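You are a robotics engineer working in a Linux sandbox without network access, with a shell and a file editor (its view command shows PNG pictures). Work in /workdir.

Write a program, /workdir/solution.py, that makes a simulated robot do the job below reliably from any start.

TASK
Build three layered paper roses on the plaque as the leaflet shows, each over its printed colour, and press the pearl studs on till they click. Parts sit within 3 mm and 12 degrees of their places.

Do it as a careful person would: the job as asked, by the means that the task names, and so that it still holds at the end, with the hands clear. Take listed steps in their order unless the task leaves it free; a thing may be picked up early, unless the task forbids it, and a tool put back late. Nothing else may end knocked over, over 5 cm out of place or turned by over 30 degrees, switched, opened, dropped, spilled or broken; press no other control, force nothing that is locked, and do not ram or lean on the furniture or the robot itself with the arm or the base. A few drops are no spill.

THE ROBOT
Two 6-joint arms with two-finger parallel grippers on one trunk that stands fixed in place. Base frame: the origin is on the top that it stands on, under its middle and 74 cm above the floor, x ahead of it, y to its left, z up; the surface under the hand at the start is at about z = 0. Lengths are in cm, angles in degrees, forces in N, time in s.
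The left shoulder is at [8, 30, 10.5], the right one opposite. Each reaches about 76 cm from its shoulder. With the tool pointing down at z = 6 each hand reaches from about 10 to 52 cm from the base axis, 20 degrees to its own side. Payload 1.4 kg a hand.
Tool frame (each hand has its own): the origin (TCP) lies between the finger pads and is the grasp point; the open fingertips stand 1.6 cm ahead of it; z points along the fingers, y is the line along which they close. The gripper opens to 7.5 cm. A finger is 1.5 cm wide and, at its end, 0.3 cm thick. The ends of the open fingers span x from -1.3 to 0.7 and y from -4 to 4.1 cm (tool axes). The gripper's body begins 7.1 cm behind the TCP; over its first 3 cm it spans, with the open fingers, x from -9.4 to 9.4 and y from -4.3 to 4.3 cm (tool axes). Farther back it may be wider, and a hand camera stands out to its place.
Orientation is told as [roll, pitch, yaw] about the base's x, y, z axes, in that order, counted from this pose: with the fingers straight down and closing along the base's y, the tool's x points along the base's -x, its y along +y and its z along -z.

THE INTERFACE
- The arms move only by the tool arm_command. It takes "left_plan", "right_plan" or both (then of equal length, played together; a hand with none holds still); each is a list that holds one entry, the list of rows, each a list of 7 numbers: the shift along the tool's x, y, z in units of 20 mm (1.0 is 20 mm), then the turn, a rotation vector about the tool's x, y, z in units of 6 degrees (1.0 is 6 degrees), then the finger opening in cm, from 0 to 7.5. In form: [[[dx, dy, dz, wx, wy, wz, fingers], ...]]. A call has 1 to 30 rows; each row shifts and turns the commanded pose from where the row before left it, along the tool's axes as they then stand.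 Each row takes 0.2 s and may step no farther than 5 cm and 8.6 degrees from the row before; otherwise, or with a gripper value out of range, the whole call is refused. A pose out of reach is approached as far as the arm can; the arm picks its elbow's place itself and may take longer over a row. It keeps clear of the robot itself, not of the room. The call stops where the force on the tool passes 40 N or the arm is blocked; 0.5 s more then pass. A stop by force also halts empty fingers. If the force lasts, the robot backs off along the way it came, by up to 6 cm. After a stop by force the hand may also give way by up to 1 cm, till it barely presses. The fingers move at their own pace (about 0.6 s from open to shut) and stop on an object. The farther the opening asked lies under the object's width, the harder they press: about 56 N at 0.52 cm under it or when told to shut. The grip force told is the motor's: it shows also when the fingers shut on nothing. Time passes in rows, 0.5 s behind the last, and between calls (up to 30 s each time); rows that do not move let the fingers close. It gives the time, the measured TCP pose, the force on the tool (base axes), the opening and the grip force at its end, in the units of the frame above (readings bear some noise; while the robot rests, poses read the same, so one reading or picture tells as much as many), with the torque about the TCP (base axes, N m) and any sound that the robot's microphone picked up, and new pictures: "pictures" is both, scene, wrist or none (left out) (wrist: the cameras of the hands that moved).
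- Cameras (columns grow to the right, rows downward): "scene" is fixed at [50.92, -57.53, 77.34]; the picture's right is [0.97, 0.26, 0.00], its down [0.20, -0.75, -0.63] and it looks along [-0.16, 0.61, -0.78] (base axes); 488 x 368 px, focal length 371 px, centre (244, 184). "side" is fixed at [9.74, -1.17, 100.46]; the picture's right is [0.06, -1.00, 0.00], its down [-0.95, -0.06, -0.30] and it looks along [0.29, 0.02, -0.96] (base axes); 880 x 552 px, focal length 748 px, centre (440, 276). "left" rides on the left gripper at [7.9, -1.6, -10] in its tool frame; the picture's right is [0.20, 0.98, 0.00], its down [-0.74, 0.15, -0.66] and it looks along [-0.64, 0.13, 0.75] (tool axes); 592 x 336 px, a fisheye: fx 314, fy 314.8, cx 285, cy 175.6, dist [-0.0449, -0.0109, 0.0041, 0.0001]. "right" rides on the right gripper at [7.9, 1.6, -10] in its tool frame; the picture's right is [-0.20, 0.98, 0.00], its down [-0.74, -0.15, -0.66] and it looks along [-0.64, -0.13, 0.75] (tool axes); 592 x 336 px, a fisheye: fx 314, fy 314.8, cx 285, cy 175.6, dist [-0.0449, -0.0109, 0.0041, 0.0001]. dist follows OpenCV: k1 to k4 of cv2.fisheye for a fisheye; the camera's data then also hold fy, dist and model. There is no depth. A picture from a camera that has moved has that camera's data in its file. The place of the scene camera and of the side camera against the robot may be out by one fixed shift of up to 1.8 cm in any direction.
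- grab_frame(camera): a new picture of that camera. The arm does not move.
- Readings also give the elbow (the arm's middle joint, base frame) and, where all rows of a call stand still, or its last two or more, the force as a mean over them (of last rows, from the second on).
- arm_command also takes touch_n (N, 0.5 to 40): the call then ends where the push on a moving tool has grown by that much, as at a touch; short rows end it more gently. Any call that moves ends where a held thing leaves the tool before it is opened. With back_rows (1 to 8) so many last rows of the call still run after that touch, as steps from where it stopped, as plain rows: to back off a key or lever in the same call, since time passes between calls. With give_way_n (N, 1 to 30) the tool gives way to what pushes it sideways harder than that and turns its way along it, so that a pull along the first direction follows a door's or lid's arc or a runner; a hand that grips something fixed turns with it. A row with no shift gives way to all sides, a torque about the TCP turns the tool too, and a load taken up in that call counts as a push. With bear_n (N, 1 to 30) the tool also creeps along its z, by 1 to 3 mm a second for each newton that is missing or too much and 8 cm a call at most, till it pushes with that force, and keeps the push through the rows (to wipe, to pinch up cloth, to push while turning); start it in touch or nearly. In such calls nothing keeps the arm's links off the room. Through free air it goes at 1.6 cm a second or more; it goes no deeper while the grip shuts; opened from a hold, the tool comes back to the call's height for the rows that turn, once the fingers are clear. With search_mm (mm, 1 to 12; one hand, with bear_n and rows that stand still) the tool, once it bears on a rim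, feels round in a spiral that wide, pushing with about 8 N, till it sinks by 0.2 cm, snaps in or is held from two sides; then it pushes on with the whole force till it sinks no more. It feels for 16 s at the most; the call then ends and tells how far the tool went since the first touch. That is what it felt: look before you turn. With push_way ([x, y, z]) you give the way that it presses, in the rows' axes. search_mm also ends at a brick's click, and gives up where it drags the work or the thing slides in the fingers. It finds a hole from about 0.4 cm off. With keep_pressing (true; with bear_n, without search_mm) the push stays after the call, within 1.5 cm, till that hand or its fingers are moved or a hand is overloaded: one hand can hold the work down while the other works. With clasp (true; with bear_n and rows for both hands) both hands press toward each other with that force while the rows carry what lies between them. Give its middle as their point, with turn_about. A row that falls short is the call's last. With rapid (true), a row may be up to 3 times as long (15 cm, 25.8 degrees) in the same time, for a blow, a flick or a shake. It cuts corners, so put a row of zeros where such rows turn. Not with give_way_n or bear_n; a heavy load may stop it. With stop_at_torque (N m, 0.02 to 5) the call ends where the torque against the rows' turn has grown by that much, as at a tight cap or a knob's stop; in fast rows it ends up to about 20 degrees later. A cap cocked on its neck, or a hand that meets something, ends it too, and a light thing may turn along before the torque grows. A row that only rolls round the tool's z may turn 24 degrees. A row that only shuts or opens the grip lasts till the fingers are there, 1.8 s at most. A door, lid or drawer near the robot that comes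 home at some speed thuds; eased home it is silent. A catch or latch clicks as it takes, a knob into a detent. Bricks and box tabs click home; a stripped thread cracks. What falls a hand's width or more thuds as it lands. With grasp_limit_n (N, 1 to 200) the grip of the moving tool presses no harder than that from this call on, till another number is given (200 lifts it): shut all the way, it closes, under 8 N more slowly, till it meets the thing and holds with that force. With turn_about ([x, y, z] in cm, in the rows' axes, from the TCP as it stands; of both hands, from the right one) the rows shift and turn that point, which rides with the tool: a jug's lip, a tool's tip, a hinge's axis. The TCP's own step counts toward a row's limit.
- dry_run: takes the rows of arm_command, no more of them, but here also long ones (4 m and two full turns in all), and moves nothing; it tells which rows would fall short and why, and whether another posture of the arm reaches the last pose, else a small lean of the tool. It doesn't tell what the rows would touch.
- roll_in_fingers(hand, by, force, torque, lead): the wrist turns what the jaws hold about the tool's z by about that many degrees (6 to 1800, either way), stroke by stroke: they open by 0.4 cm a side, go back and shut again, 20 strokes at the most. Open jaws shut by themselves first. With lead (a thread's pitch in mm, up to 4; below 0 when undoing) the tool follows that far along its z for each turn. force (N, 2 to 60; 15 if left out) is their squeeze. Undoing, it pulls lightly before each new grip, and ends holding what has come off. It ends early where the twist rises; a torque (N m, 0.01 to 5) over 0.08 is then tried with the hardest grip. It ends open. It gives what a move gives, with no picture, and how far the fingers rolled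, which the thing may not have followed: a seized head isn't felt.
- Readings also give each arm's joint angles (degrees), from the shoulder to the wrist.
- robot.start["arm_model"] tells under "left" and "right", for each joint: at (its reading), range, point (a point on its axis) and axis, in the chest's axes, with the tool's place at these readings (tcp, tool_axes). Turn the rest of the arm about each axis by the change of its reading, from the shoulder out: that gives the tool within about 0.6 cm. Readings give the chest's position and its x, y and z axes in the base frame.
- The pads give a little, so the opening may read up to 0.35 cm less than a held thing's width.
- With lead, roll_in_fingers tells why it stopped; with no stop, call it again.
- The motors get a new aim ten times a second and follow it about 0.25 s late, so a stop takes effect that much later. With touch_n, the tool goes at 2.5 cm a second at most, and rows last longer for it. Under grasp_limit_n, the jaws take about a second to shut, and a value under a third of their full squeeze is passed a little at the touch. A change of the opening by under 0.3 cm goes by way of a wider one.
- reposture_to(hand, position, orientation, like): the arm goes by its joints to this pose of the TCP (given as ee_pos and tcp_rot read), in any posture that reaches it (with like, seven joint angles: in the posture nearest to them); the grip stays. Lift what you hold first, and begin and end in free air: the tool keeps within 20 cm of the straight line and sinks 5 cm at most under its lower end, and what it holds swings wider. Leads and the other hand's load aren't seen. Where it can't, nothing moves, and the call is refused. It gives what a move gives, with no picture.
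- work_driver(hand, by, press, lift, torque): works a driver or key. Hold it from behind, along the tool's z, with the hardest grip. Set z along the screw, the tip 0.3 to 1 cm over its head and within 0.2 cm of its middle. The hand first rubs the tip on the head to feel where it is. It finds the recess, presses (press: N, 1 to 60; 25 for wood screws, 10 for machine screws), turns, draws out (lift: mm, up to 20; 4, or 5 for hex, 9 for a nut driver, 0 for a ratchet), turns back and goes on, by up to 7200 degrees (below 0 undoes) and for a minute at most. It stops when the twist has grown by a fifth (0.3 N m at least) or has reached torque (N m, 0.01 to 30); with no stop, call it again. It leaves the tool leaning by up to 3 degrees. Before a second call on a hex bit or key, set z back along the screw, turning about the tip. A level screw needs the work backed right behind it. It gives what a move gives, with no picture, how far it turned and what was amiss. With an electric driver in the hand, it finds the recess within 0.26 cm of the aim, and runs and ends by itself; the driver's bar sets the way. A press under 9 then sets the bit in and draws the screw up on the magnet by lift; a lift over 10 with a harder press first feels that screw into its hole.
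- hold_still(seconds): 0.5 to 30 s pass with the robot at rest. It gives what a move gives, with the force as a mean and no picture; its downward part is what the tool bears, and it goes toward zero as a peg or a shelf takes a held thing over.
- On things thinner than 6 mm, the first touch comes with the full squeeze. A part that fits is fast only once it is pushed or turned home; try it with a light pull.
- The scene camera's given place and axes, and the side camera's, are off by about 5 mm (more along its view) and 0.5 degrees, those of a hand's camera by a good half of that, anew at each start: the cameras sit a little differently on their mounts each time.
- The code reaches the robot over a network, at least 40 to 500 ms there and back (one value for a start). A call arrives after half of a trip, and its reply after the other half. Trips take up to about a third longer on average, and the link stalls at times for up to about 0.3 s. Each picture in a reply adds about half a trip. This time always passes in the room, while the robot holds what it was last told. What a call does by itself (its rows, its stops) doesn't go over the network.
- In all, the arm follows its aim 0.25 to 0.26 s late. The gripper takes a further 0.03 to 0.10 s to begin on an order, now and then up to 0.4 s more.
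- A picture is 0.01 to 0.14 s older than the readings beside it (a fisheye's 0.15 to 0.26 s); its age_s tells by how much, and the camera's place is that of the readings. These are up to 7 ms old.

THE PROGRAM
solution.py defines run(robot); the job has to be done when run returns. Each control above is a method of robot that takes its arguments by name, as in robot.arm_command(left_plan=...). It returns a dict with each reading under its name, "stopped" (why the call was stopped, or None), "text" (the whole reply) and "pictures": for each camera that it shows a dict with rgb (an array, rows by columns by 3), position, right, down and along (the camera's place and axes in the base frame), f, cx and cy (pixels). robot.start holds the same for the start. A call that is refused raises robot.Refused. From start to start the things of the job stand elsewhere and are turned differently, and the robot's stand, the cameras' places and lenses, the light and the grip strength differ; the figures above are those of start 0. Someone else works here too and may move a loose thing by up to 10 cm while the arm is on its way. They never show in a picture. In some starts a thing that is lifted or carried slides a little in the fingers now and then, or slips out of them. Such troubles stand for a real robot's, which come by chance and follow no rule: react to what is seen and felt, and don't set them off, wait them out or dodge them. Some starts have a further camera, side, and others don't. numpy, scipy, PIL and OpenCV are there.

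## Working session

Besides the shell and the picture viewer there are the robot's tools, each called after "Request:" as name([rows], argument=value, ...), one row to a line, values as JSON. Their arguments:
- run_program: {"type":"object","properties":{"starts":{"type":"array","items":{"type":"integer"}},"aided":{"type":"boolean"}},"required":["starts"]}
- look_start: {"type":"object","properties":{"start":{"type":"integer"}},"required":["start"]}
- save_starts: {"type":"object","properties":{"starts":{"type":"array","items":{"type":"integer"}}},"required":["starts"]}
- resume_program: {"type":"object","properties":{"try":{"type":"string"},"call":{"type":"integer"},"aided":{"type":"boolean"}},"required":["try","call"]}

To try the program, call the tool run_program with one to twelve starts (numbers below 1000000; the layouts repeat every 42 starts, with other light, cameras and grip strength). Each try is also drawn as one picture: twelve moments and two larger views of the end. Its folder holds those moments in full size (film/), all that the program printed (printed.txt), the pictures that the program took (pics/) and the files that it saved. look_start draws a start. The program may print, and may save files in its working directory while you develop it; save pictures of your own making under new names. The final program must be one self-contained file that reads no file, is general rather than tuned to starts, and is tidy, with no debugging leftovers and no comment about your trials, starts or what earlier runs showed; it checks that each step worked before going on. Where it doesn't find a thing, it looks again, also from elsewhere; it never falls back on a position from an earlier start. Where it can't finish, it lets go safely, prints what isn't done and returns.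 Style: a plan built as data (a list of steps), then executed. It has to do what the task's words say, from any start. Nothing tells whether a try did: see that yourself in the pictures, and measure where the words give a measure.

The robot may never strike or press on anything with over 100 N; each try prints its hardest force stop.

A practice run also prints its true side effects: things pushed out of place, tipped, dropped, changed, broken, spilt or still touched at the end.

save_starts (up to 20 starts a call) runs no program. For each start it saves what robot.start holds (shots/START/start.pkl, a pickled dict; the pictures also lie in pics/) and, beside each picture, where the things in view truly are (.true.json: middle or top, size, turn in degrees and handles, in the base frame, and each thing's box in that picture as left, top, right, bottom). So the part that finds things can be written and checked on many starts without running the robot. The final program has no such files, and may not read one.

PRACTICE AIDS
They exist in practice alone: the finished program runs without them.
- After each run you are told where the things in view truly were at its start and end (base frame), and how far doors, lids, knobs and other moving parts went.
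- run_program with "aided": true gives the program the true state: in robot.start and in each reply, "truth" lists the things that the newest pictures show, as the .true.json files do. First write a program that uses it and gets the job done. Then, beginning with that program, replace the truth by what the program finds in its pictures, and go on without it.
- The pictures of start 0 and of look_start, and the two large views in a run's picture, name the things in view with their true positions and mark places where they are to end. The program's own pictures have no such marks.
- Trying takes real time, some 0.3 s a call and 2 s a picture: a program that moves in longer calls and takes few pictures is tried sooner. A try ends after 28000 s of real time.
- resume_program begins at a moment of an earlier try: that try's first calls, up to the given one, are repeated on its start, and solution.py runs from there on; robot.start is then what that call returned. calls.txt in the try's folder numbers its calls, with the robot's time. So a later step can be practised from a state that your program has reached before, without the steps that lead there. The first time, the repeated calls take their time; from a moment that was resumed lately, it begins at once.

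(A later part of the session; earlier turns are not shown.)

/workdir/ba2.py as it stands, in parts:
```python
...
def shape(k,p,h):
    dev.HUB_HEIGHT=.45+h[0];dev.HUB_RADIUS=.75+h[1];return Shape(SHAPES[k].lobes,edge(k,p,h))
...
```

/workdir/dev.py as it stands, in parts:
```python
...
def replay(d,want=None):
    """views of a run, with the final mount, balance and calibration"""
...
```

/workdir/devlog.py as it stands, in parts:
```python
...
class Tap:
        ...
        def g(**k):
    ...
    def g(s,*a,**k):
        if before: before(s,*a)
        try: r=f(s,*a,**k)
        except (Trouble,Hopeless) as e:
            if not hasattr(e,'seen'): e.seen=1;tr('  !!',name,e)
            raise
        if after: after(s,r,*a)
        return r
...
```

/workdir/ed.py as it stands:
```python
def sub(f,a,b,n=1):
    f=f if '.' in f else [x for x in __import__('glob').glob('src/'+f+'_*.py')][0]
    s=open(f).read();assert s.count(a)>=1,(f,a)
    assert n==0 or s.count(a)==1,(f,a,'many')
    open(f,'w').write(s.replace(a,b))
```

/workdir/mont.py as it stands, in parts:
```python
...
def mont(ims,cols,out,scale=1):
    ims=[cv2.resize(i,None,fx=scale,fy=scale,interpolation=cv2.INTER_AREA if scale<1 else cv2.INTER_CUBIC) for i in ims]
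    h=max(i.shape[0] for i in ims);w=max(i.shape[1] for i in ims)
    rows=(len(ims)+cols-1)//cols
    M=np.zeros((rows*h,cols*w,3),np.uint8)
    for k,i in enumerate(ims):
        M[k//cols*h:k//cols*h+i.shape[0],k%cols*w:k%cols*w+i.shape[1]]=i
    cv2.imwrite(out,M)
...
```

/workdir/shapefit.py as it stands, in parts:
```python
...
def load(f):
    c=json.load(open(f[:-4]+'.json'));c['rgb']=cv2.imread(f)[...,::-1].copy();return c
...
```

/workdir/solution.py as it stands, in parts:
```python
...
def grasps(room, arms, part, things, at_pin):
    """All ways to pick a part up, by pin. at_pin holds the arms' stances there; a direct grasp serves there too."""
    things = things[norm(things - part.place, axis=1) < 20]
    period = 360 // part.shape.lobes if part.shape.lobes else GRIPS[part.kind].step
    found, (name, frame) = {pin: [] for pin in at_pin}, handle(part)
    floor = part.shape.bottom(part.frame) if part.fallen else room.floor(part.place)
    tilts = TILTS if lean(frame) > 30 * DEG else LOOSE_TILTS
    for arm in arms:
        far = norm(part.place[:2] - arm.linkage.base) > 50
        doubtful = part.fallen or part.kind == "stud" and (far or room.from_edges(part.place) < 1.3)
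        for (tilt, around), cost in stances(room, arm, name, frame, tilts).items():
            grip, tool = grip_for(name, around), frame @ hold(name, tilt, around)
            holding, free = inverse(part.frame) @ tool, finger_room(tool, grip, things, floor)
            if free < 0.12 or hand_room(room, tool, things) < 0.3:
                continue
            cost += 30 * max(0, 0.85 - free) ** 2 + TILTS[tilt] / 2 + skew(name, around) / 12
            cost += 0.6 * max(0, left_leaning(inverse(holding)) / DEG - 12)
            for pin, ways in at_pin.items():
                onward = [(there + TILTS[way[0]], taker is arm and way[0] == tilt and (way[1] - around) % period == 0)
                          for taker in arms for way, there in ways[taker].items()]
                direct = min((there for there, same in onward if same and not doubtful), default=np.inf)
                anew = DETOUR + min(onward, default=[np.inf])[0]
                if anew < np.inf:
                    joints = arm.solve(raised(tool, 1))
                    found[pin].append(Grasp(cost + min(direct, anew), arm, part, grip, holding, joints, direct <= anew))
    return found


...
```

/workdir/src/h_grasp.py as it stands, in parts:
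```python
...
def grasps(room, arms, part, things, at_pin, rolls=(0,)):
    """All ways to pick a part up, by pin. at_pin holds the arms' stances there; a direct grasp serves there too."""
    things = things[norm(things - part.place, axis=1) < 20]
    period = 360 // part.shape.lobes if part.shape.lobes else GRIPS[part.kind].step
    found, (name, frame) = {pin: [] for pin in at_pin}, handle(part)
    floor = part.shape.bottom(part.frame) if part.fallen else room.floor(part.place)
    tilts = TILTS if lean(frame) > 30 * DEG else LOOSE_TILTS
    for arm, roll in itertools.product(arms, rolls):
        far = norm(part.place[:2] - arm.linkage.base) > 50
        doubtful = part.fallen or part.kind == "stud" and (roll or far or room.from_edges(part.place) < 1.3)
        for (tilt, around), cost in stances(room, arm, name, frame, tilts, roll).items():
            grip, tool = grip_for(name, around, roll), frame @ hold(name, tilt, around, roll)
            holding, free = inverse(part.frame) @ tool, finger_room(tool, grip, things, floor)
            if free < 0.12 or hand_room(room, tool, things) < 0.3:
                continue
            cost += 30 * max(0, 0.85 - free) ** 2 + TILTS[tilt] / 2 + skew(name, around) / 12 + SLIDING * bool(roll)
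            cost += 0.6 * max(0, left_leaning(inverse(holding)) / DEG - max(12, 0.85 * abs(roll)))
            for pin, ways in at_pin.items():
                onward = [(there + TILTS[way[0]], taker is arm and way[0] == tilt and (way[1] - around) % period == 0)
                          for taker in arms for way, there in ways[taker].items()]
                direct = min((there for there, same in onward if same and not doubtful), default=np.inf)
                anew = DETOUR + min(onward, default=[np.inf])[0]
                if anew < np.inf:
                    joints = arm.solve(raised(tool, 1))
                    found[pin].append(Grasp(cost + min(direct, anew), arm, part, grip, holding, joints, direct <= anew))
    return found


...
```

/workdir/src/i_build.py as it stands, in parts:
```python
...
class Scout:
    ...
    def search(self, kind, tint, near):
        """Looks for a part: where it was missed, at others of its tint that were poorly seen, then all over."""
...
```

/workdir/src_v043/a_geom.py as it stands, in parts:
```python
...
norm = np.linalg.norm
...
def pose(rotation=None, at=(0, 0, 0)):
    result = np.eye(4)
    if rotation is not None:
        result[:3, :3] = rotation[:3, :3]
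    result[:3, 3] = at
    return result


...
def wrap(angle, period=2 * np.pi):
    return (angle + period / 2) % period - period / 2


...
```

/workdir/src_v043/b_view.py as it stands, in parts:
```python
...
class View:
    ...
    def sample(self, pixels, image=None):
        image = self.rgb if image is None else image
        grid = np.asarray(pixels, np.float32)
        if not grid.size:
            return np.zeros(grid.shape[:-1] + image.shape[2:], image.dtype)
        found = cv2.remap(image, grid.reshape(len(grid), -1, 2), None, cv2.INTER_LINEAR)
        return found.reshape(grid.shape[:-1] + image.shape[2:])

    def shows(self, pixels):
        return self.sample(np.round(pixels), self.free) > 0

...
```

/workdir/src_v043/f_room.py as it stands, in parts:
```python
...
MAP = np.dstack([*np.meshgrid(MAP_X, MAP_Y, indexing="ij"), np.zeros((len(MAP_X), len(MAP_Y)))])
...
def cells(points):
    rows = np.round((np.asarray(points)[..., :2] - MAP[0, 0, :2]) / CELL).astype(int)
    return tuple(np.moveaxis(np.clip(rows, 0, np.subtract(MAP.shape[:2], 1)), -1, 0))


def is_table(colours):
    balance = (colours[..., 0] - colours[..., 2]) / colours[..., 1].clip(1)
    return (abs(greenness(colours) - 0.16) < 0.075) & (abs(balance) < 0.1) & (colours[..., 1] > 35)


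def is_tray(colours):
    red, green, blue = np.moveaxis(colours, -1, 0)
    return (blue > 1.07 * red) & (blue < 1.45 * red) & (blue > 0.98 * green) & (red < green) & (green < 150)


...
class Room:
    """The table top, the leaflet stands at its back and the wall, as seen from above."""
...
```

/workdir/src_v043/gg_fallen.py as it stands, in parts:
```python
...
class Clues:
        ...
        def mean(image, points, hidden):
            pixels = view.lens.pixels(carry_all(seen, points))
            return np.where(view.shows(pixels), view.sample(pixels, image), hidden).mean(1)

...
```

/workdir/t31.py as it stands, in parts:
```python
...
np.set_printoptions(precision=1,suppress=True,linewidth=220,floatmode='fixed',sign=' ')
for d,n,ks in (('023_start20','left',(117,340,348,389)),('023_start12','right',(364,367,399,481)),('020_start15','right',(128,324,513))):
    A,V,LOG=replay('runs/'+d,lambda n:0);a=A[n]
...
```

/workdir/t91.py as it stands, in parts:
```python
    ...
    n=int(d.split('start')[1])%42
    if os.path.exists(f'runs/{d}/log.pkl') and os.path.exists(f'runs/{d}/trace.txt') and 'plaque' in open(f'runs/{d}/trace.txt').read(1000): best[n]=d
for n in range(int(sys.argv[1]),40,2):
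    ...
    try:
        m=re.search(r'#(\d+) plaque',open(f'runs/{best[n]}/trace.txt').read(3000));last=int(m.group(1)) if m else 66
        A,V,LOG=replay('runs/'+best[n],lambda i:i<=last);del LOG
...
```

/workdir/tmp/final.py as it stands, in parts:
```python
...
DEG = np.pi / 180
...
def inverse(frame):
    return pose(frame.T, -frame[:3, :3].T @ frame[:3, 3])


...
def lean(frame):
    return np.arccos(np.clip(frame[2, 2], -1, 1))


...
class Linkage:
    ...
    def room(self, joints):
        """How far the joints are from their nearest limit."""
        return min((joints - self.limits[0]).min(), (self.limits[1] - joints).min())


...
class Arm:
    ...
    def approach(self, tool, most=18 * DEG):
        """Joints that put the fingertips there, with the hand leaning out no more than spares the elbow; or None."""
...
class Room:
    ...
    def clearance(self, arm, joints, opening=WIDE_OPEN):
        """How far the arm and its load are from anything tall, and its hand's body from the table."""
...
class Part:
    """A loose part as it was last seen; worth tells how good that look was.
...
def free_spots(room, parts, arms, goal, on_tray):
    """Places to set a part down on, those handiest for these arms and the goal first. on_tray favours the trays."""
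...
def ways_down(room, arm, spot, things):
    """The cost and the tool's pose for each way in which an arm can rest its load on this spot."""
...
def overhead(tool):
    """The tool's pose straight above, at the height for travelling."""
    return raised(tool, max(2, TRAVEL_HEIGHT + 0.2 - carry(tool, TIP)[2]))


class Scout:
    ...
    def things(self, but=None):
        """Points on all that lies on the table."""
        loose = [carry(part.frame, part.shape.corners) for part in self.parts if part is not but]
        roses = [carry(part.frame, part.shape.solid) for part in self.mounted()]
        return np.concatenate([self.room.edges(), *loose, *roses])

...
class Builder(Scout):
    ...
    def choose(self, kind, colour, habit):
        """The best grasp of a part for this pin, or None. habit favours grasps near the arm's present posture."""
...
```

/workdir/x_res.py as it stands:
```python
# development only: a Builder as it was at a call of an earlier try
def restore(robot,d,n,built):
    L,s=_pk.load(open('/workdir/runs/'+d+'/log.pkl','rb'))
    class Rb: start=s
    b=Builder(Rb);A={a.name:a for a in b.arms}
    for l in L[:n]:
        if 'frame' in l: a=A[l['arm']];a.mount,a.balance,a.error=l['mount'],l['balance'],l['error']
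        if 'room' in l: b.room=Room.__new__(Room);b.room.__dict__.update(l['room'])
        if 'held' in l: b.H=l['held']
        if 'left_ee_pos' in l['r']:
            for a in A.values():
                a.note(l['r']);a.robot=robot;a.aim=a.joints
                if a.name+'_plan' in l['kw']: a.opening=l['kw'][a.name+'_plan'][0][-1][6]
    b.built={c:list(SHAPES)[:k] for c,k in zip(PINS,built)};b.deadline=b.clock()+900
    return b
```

View /workdir/tmp/m.png

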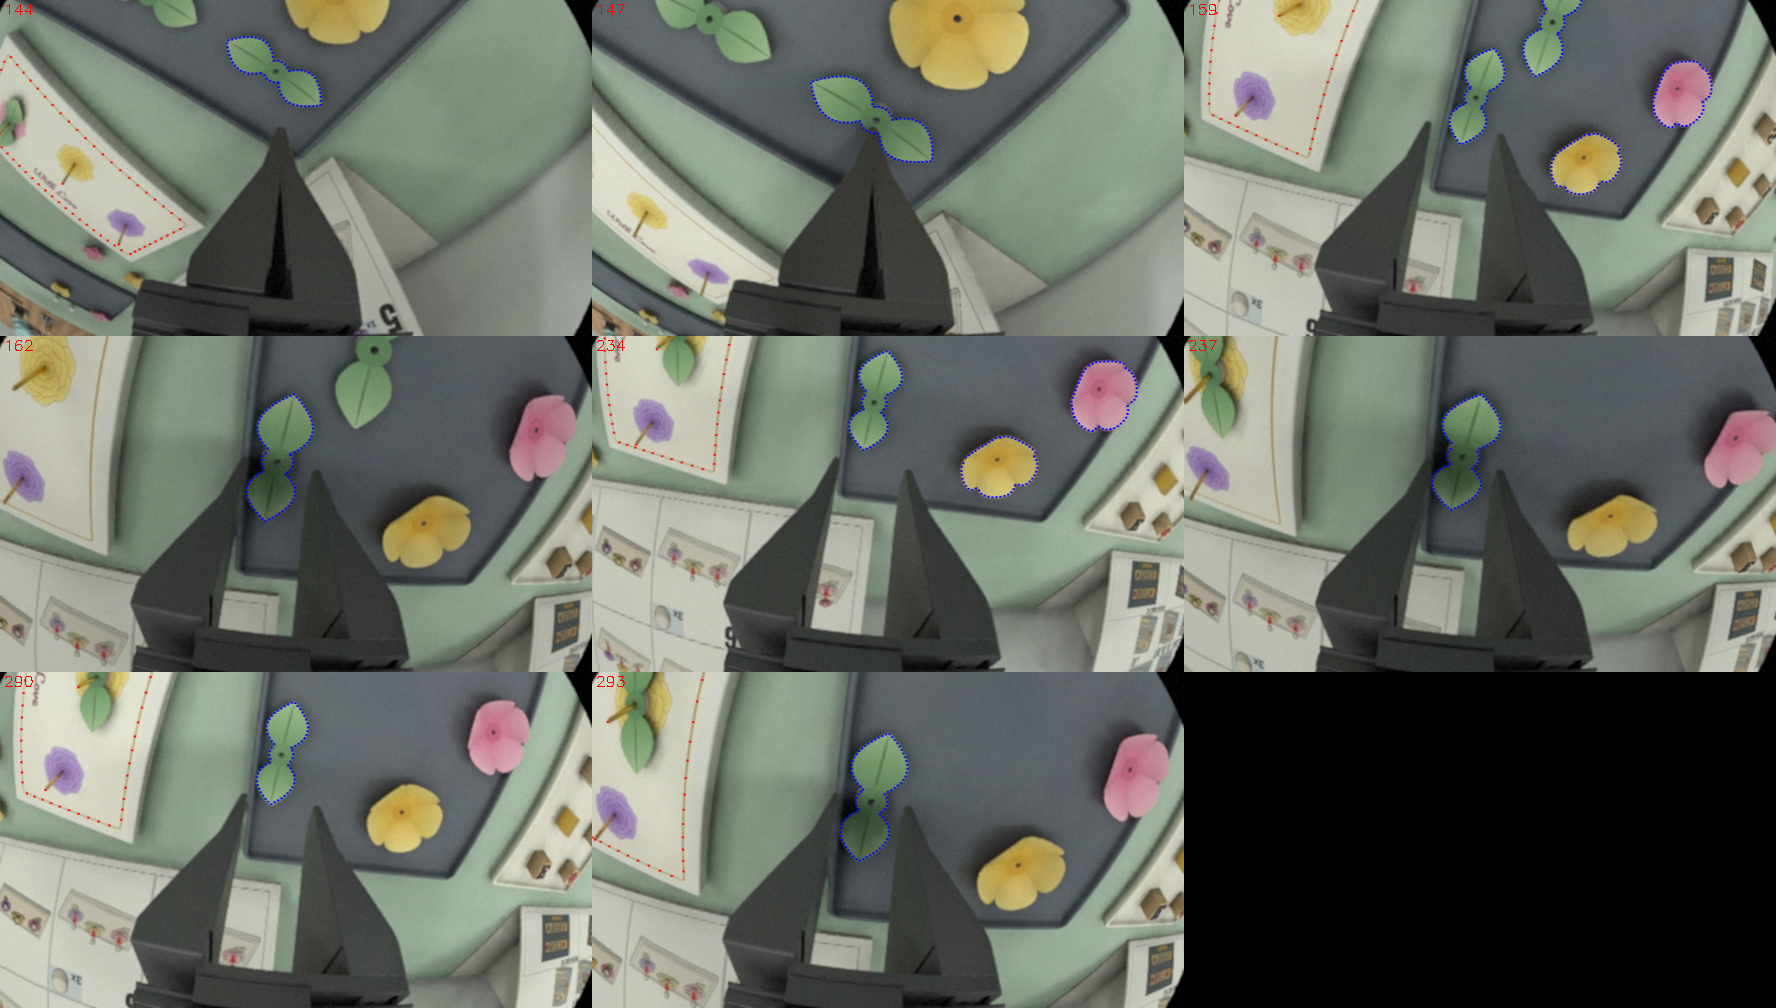

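```bash
cd /workdir && grep -o "trays [0-9]" runs/03[2-5]*/trace.txt runs/043*/trace.txt | grep -v "trays 2"; cat > t92.py <<'E'
from dev import *
import re
T=[]
for d in sys.argv[1:]:
    m=re.search(r'#(\d+) plaque',open(f'runs/{d}/trace.txt').read(3000));last=int(m.group(1))
    A,V,LOG=replay('runs/'+d,lambda i:i<=last)
    table, tray, seen = np.zeros((3, *MAP.shape[:2]));col=np.zeros(MAP.shape)
    for view in V:
        pixels = view.pixels(MAP + Z * 0.6)
        colours = view.sample(pixels, cv2.blur(view.rgb, (3, 3)))
        shown = view.shows(pixels) * (view.frame[2, 3] / norm(MAP - view.frame[:3, 3], axis=2)) ** 4
        table, tray, seen = table + shown * is_table(colours), tray + shown * is_tray(colours), seen + shown
        col+=colours*shown[...,None]
        for p in ([30,35,0],[30,-20,0]):
            c=cells(np.array(p))
            if shown[c]>.05: print(view.n,view.arm.name,p,colours[c[0]-2:c[0]+3,c[1]-2:c[1]+3].mean((0,1)),round(shown[c],2),is_tray(colours[c[0]-2:c[0]+3,c[1]-2:c[1]+3]).mean())
    print({n:a.balance for n,a in A.items()})
    T+=[(col/seen.clip(1e-9)[...,None]).clip(0,255).astype(np.uint8)[::-1,::-1,::-1],(np.dstack([tray,table,0*tray])/seen.clip(1e-9)[...,None]*255).astype(np.uint8)[::-1,::-1]]
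mont([cv2.resize(t.copy(),None,fx=2,fy=2) for t in T],2,'tmp/m.png')
E
rm -f tmp/m.png; python t92.py 043_start126; sed -n '/^def white_balance/,/^def /p' src/*.py; sed -n '/^def greenness/,/^def /p' src/*.py; grep -n "is_tray" src/*.py
```

```text
runs/043_start126/trace.txt:trays 1
4 left [30, 35, 0] [67.673 74.497 79.811] 0.33 1.0
6 left [30, 35, 0] [66.079 72.503 77.126] 0.54 1.0
8 left [30, 35, 0] [67.244 73.096 76.888] 0.78 1.0
10 left [30, 35, 0] [80.68  87.489 91.711] 0.93 1.0
12 left [30, 35, 0] [78.914 85.702 90.02 ] 0.82 1.0
16 left [30, -20, 0] [62.855 68.508 71.775] 0.6 1.0
18 left [30, -20, 0] [69.986 76.26  80.518] 0.51 1.0
25 right [30, -20, 0] [82.732 89.673 94.724] 0.41 1.0
27 right [30, -20, 0] [73.725 80.172 84.022] 0.7 1.0
29 right [30, -20, 0] [82.836 89.751 93.4  ] 0.92 1.0
31 right [30, -20, 0] [72.7   79.073 82.642] 0.92 1.0
35 right [30, 35, 0] [86.404 94.034 99.526] 0.31 1.0
48 left [30, -20, 0] [73.602 80.482 84.728] 0.05 1.0
{'left': array([0.973, 1.   , 0.951], dtype=float32), 'right': array([0.986, 1.   , 0.971], dtype=float32)}
def white_balance(views):
    """The gains that give the green table top its usual colour."""
    colours = np.concatenate([cv2.blur(view.rgb, (5, 5))[view.free > 0][::7] for view in views])
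    ratios = (colours / colours[:, 1:2].clip(1))[(colours[:, 1] > 70) & (colours.max(1) < 235)]
    table = ratios[abs(ratios[:, 0] + ratios[:, 2] - 1.72) < 0.12]
    return (np.array([0.86, 1, 0.86]) / np.median(table, axis=0)).astype(np.float32)


# ---------------------------------------------------------------- the parts

# Hue, hue spread and least saturation of each paper colour.
TINTS = {"pink": (338, 24, 0.2), "yellow": (44, 17, 0.36), "purple": (270, 24, 0.2), "green": (112, 30, 0.25)}
HUB_RADIUS, HUB_HEIGHT, HOLE_RADIUS = 0.75, 0.45, 0.16


def tinted(colours, tint):
def greenness(colours):
    return 1 - (colours[..., 0] + colours[..., 2] + 2) / (2 * colours[..., 1] + 2)


def saturation(colours):
src/f_room.py:29:def is_tray(colours):
src/f_room.py:117:            table, tray, seen = table + shown * is_table(colours), tray + shown * is_tray(colours), seen + shown
src/g_spot.py:69:    ground = is_table(colours) | is_tray(colours)
src/g_spot.py:118:        found &= is_table(beyond) & (outward[:, 2] > 0.45 * outward[:, 2].min()) | is_tray(beyond)
```

View /workdir/tmp/m.png

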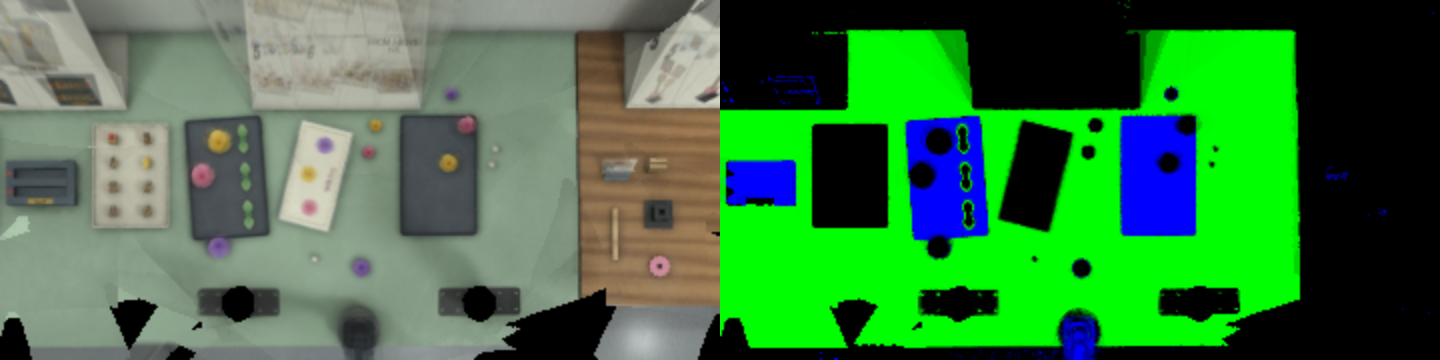

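```bash
cd /workdir && cat > t93.py <<'E'
from dev import *
import re
def rects(mask):
    labels, count = ndimage.label(ndimage.binary_opening(mask, np.ones((5, 5))));o=[]
    for label in range(1, count + 1):
        middle, size, angle = cv2.minAreaRect(MAP[labels == label][:, :2].astype(np.float32))
        if min(size) > 12: o.append('(%.1f,%.1f %.0f %.1fx%.1f)'%(*middle,wrap(angle+90*np.argmax(size),180),max(size),min(size)))
    return ' '.join(o)
masks=[]
_f=find_trays
def find_trays(mask): masks.append(mask);return _f(mask)
D=[d for d in sorted(os.listdir('runs')) if d[:3] in('043','035','034','026','029') or d in('023_start12','020_start15','032_start18','019_start21','031_start30','020_start33')]
for d in D[int(sys.argv[1])::2]:
    try:
        m=re.search(r'#(\d+) plaque',open(f'runs/{d}/trace.txt').read(3000));last=int(m.group(1))
        A,V,LOG=replay('runs/'+d,lambda i:i<=last);del LOG
        Room(V,[a.linkage.base for a in A.values()],pose())
    except Exception as e: print(d,repr(e));continue
    m=masks[-1];a,b=rects(m),rects(ndimage.binary_fill_holes(m));np.save('tmp/traymask_'+d,m)
    print(d,a,'' if a==b else '=> '+b,flush=True)
E
(timeout 550 python t93.py 0 > tmp/o0.txt 2>&1 &  timeout 550 python t93.py 1 > tmp/o1.txt 2>&1; wait); sort tmp/o0.txt tmp/o1.txt | cut -c1-200
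```

```text
      ~~~~~^^^^
      ~~~~~^^^^
    m=masks[-1];a,b=rects(m),rects(ndimage.binary_fill_holes(m));np.save('tmp/traymask_'+d,m)
    m=masks[-1];a,b=rects(m),rects(ndimage.binary_fill_holes(m));np.save('tmp/traymask_'+d,m)
  File "/workdir/t93.py", line 19, in <module>
  File "/workdir/t93.py", line 19, in <module>
IndexError: list index out of range
IndexError: list index out of range
Traceback (most recent call last):
Traceback (most recent call last):
```

```bash
cd /workdir && sed -i 's/^D=\[d for/import dev;dev.find_trays=find_trays\nD=[d for/' t93.py && (timeout 550 python t93.py 0 > tmp/o0.txt 2>&1 &  timeout 550 python t93.py 1 > tmp/o1.txt 2>&1; wait); sort tmp/o0.txt tmp/o1.txt | sed 's/_start/_/' | cut -c1-200
```

```text
019_21 (38.2,-20.8 0 29.5x18.5) (38.8,30.2 0 29.5x18.5) 
020_15 (37.8,-35.2 0 29.5x18.5) (37.8,16.0 0 29.5x18.0) 
020_33 (35.7,30.9 -3 29.7x18.8) (37.2,-20.2 0 29.5x18.5) => (35.8,30.9 -3 29.8x18.8) (37.2,-20.2 0 29.5x18.5)
023_12 (37.8,-10.2 0 29.5x18.5) (38.0,40.8 0 29.0x18.5) => (37.8,-10.2 0 29.5x18.5) (38.2,40.8 0 29.5x18.5)
026_10 (32.8,-30.2 0 29.5x18.5) (32.8,20.8 0 29.5x18.5) 
026_13 (30.8,9.5 -1 29.7x18.7) (38.0,-40.0 0 30.0x18.0) 
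026_19 (37.8,0.0 0 29.5x18.0) (37.8,51.0 0 29.5x18.0) 
026_2 (36.4,24.7 3 29.8x18.3) (37.8,-30.2 0 29.5x18.5) 
026_20 (31.2,15.1 3 29.9x18.5) (32.0,-35.2 -2 29.8x18.9) => (31.1,15.1 2 30.0x18.7) (32.0,-35.2 -2 29.8x18.9)
026_5 (37.8,-30.2 0 29.5x18.5) (37.8,21.0 0 29.5x18.0) 
026_7 (31.3,37.0 6 29.8x18.9) (37.8,-15.0 0 29.5x18.0) => (31.2,37.0 6 29.9x18.9) (37.8,-15.0 0 29.5x18.0)
026_8 (33.2,33.5 -4 29.8x18.9) (37.8,-20.2 0 29.5x18.5) 
029_1 (32.8,-25.0 0 29.5x18.0) (32.8,26.2 0 29.5x18.5) 
029_20 (31.2,15.1 3 29.9x18.5) (32.0,-35.4 -2 29.8x19.0) => (31.2,15.3 3 30.0x18.8) (32.0,-35.4 -2 29.8x19.0)
029_35 (37.8,-0.5 0 29.5x19.0) (37.8,51.0 0 29.5x18.0) 
029_36 (28.6,30.8 2 29.9x18.8) (32.8,-20.0 0 29.5x18.0) => (28.6,30.8 2 29.9x18.8) (32.8,-20.2 0 29.5x18.5)
029_5 (37.8,-30.0 0 29.5x18.0) (37.8,21.0 0 29.5x18.0) 
029_9 (37.7,-10.0 0 29.5x18.0) (37.8,41.0 0 29.5x18.0) 
031_30 (32.1,32.8 -7 29.9x18.8) (37.7,-20.3 0 29.5x18.5) 
032_18 (37.2,-9.5 0 29.5x18.0) (38.1,39.1 -2 29.7x18.6) => (37.2,-9.5 0 29.5x18.0) (38.1,39.1 -2 29.8x18.7)
034_40 (37.8,-10.2 0 29.5x18.5) (37.8,41.0 0 29.5x18.0) 
034_41 (37.7,31.0 2 29.6x18.8) (38.0,-20.0 0 29.0x18.0) => (37.7,31.1 2 29.6x18.8) (38.0,-20.0 0 29.0x18.0)
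034_53 (36.0,-32.5 -2 30.0x18.8) (37.8,21.0 0 29.5x18.0) 
034_56 (37.8,-40.0 0 29.5x18.0) (37.8,11.0 0 29.5x18.0) 
034_58 (37.8,26.0 0 29.5x18.0) (38.2,-25.2 0 29.5x18.5) 
034_59 (37.2,-19.5 0 29.5x18.0) (38.0,31.0 0 29.0x18.0) 
034_64 (37.7,-30.2 0 29.5x18.5) (37.8,21.0 0 29.5x18.0) 
034_65 (32.7,-20.0 0 29.5x18.0) (32.8,31.0 0 29.5x18.0) 
034_66 (37.8,-30.2 0 29.5x18.5) (37.8,21.2 0 29.5x18.5) 
034_67 (37.8,-40.0 0 29.5x18.0) (38.0,10.8 0 29.0x18.5) 
034_68 (37.8,-30.2 0 29.5x18.5) (37.8,21.2 0 29.5x18.5) 
034_69 (37.8,-20.2 0 29.5x18.5) (37.8,31.0 0 29.5x18.0) 
035_106 (37.8,-30.2 0 29.5x18.5) (37.8,21.0 0 29.5x18.0) 
035_107 (32.7,-20.0 0 29.5x18.0) (32.8,31.0 0 29.5x18.0) 
035_108 (37.8,-29.8 0 29.5x18.5) (37.8,21.2 0 29.5x18.5) 
035_110 (37.8,-30.2 0 29.5x18.5) (37.8,20.8 0 29.5x18.5) 
035_70 (37.8,11.0 0 29.5x18.0) (38.0,-40.0 0 29.0x18.0) 
035_71 (37.2,27.8 0 29.5x18.5) (37.8,-25.2 0 29.5x18.5) 
035_73 (37.8,-19.8 0 29.5x18.5) (37.8,31.2 0 29.5x18.5) 
035_76 (33.1,-53.6 -9 29.8x18.9) (37.8,0.8 0 29.5x18.5) 
035_79 (35.8,-29.8 0 29.5x18.5) (37.8,21.0 0 29.5x18.0) 
035_80 (37.8,-30.2 0 29.5x18.5) (38.2,22.2 0 29.5x18.5) 
035_81 (31.5,39.3 7 29.9x18.9) (37.8,-14.8 0 29.5x18.5) 
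035_95 (36.0,-32.5 -2 29.9x18.9) (37.8,21.0 0 29.5x18.0) 
043_119 (37.8,-0.2 0 29.5x18.5) (37.8,51.2 0 29.5x18.5) 
043_120 (28.8,30.8 3 29.4x18.7) (32.8,-20.0 0 29.5x18.0) 
043_121 (35.5,-29.8 0 29.0x18.5) (37.8,21.0 0 29.5x18.0) 
043_126 (37.0,35.8 4 29.7x13.3) (37.8,-19.8 0 29.5x18.5) => (37.2,33.0 4 29.8x18.8) (37.8,-19.8 0 29.5x18.5)
043_127 (32.8,-25.2 0 29.5x18.5) (32.8,26.0 0 29.5x18.0) 
043_128 (36.5,24.2 0 30.0x17.5) (37.7,-30.2 0 29.5x18.5) 
043_129 (37.8,-30.2 0 29.5x18.5) (37.8,21.0 0 29.5x18.0) 
043_130 (37.8,1.2 0 29.5x18.5) (38.2,-49.5 0 29.5x19.0) 
043_131 (37.8,21.0 0 29.5x18.0) (38.0,-30.2 0 29.0x18.5) 
043_132 (37.8,-19.8 0 29.5x18.5) (37.8,31.0 0 29.5x18.0) 
043_133 (31.3,37.0 6 29.8x18.8) (37.7,-15.3 0 29.5x18.5) => (31.3,37.0 6 29.9x18.8) (37.7,-15.3 0 29.5x18.5)
043_135 (37.8,-10.0 0 29.5x18.0) (37.8,40.8 0 29.5x18.5) 
```

```bash
cd /workdir && cat > t94.py <<'E'
from dev import *
for k in (5,3,2):
  S=[]
  for f in sorted(glob.glob('tmp/traymask_*')):
    mask=np.load(f);labels, count = ndimage.label(ndimage.binary_opening(ndimage.binary_fill_holes(mask), np.ones((k, k))));o=[]
    for label in range(1, count + 1):
        middle, size, angle = cv2.minAreaRect(MAP[labels == label][:, :2].astype(np.float32))
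        if min(size) > 12: o.append(sorted(size))
    if len(o)!=2: print(k,f,o)
    S+=o
  print(k,np.min(S,0),np.mean(S,0),np.max(S,0))
E
python t94.py
```

```text
5 [17.5 29. ] [18.374 29.54 ] [19. 30.]
3 [18. 29.] [18.443 29.549] [19.    30.033]
2 [18. 29.] [18.484 29.569] [19.    30.033]
```

```bash
cd /workdir && python - <<'E'
from ed import *
sub('f','ndimage.label(ndimage.binary_opening(mask, np.ones((5, 5))))','ndimage.label(ndimage.binary_opening(ndimage.binary_fill_holes(mask), np.ones((3, 3))))')
E
cat > t90.py <<'E'
from dev import *
import pickle as _pk
exec(open('x_res.py').read())
b=restore(None,'043_start129',1074,(5,5,4))
b.can_take=lambda g:True
for fallen in (False,True):
  b.failed=[]
  for i in range(4):
    b.parts=[Part('stud','pearl',pose(at=[64.9,-31.05,0]),.15,fallen)]
    t=time.time();g=b.choose('stud','purple',.1);b.failed.append(g.joints)
    print(time.time()-t,g.cost,g.grip,np.round(g.joints/DEG),g.direct,np.arcsin(inverse(g.hold)[1,2])/DEG)
    a=g.arm;tool=g.part.frame@g.hold;j=a.approach(overhead(tool));print('  over',np.round(j/DEG),b.room.clearance(a,j,2.4))
a.load,a.held,a.width=g.part,inverse(g.hold),1.4
sp=free_spots(b.room,[],[a],b.room.plaque[:3,3],0)[0];c,t=min(ways_down(b.room,a,sp,b.things()),key=lambda w:w[0]);print(sp,c,lean(t@a.held)/DEG)
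E
python t90.py; cat src/*.py > tmp/final.py; awk 'length>120' src/*.py; python tmp/names.py tmp/final.py | grep -v "unused local"; cat src/*.py devlog.py > solution.py; grep -n "2600" devlog.py
```

```text
0.8552391529083252 18.40161416320925 Grip(height=0.85, depth=0.08, width=1.4, opening=2.4, force=10, step=20) [ -7.  51.  58.  34.  14. -24.] False 25.999999999999996
  over [ -7.  51.  46.  46.  14. -24.] 1.2000000000000002
0.8361377716064453 19.100771244455064 Grip(height=0.85, depth=0.08, width=1.4, opening=2.4, force=10, step=20) [-9. 52. 59. 31. 24. -8.] False 25.999999999999996
  over [-9. 51. 48. 42. 24. -8.] 2.2
0.9029276371002197 18.40161416320925 Grip(height=0.85, depth=0.08, width=1.4, opening=2.4, force=10, step=20) [ -7.  51.  58.  34.  14. -24.] False 25.999999999999996
  over [ -7.  51.  46.  46.  14. -24.] 1.2000000000000002
0.8602378368377686 19.100771244455064 Grip(height=0.85, depth=0.08, width=1.4, opening=2.4, force=10, step=20) [-9. 52. 59. 31. 24. -8.] False 25.999999999999996
  over [-9. 51. 48. 42. 24. -8.] 2.2
0.8590004444122314 18.40130437050823 Grip(height=0.7, depth=0.25, width=1.5, opening=2.4, force=10, step=20) [ -7.  52.  57.  34.  14. -24.] False 25.999999999999996
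  over [ -7.  52.  46.  46.  14. -24.] 1.2000000000000002
0.8298203945159912 19.099485505507616 Grip(height=0.7, depth=0.25, width=1.5, opening=2.4, force=10, step=20) [-9. 52. 58. 31. 24. -8.] False 25.999999999999996
  over [-9. 52. 48. 43. 24. -8.] 2.2
0.8343040943145752 18.40130437050823 Grip(height=0.7, depth=0.25, width=1.5, opening=2.4, force=10, step=20) [ -7.  52.  57.  34.  14. -24.] False 25.999999999999996
  over [ -7.  52.  46.  46.  14. -24.] 1.2000000000000002
0.8274130821228027 19.099485505507616 Grip(height=0.7, depth=0.25, width=1.5, opening=2.4, force=10, step=20) [-9. 52. 58. 31. 24. -8.] False 25.999999999999996
  over [-9. 52. 48. 43. 24. -8.] 2.2
[24. -4.  0.] 1.15907269473017 25.999999999999996
unused []
15:            if r.get('clock',0)>2600: raise TimeoutError
```

```bash
cd /workdir && python - <<'E'
from ed import *
sub('h','DEG - max(12, 0.85 * abs(roll)))','DEG - 12)')
E
sed -i 's/>2600/>3000/' devlog.py; python t90.py | cut -c1-170 | head -6; cat src/*.py devlog.py > solution.py; cp -r src src_v044
```

```text
0.8846421241760254 22.40736562135026 Grip(height=0.85, depth=0.08, width=1.4, opening=2.4, force=10, step=20) [-7. 51. 59. 32. 18. -6.] False 20.0
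  over [-7. 51. 48. 43. 18. -6.] 1.2000000000000002
0.8826847076416016 22.40736562135026 Grip(height=0.85, depth=0.08, width=1.4, opening=2.4, force=10, step=20) [-7. 51. 59. 32. 18. -6.] False 20.0
  over [-7. 51. 48. 43. 18. -6.] 1.2000000000000002
0.8800737857818604 24.461614163209248 Grip(height=0.85, depth=0.08, width=1.4, opening=2.4, force=10, step=20) [ -7.  51.  58.  34.  14. -24.] False 25.999999999999996
  over [ -7.  51.  46.  46.  14. -24.] 1.2000000000000002
```

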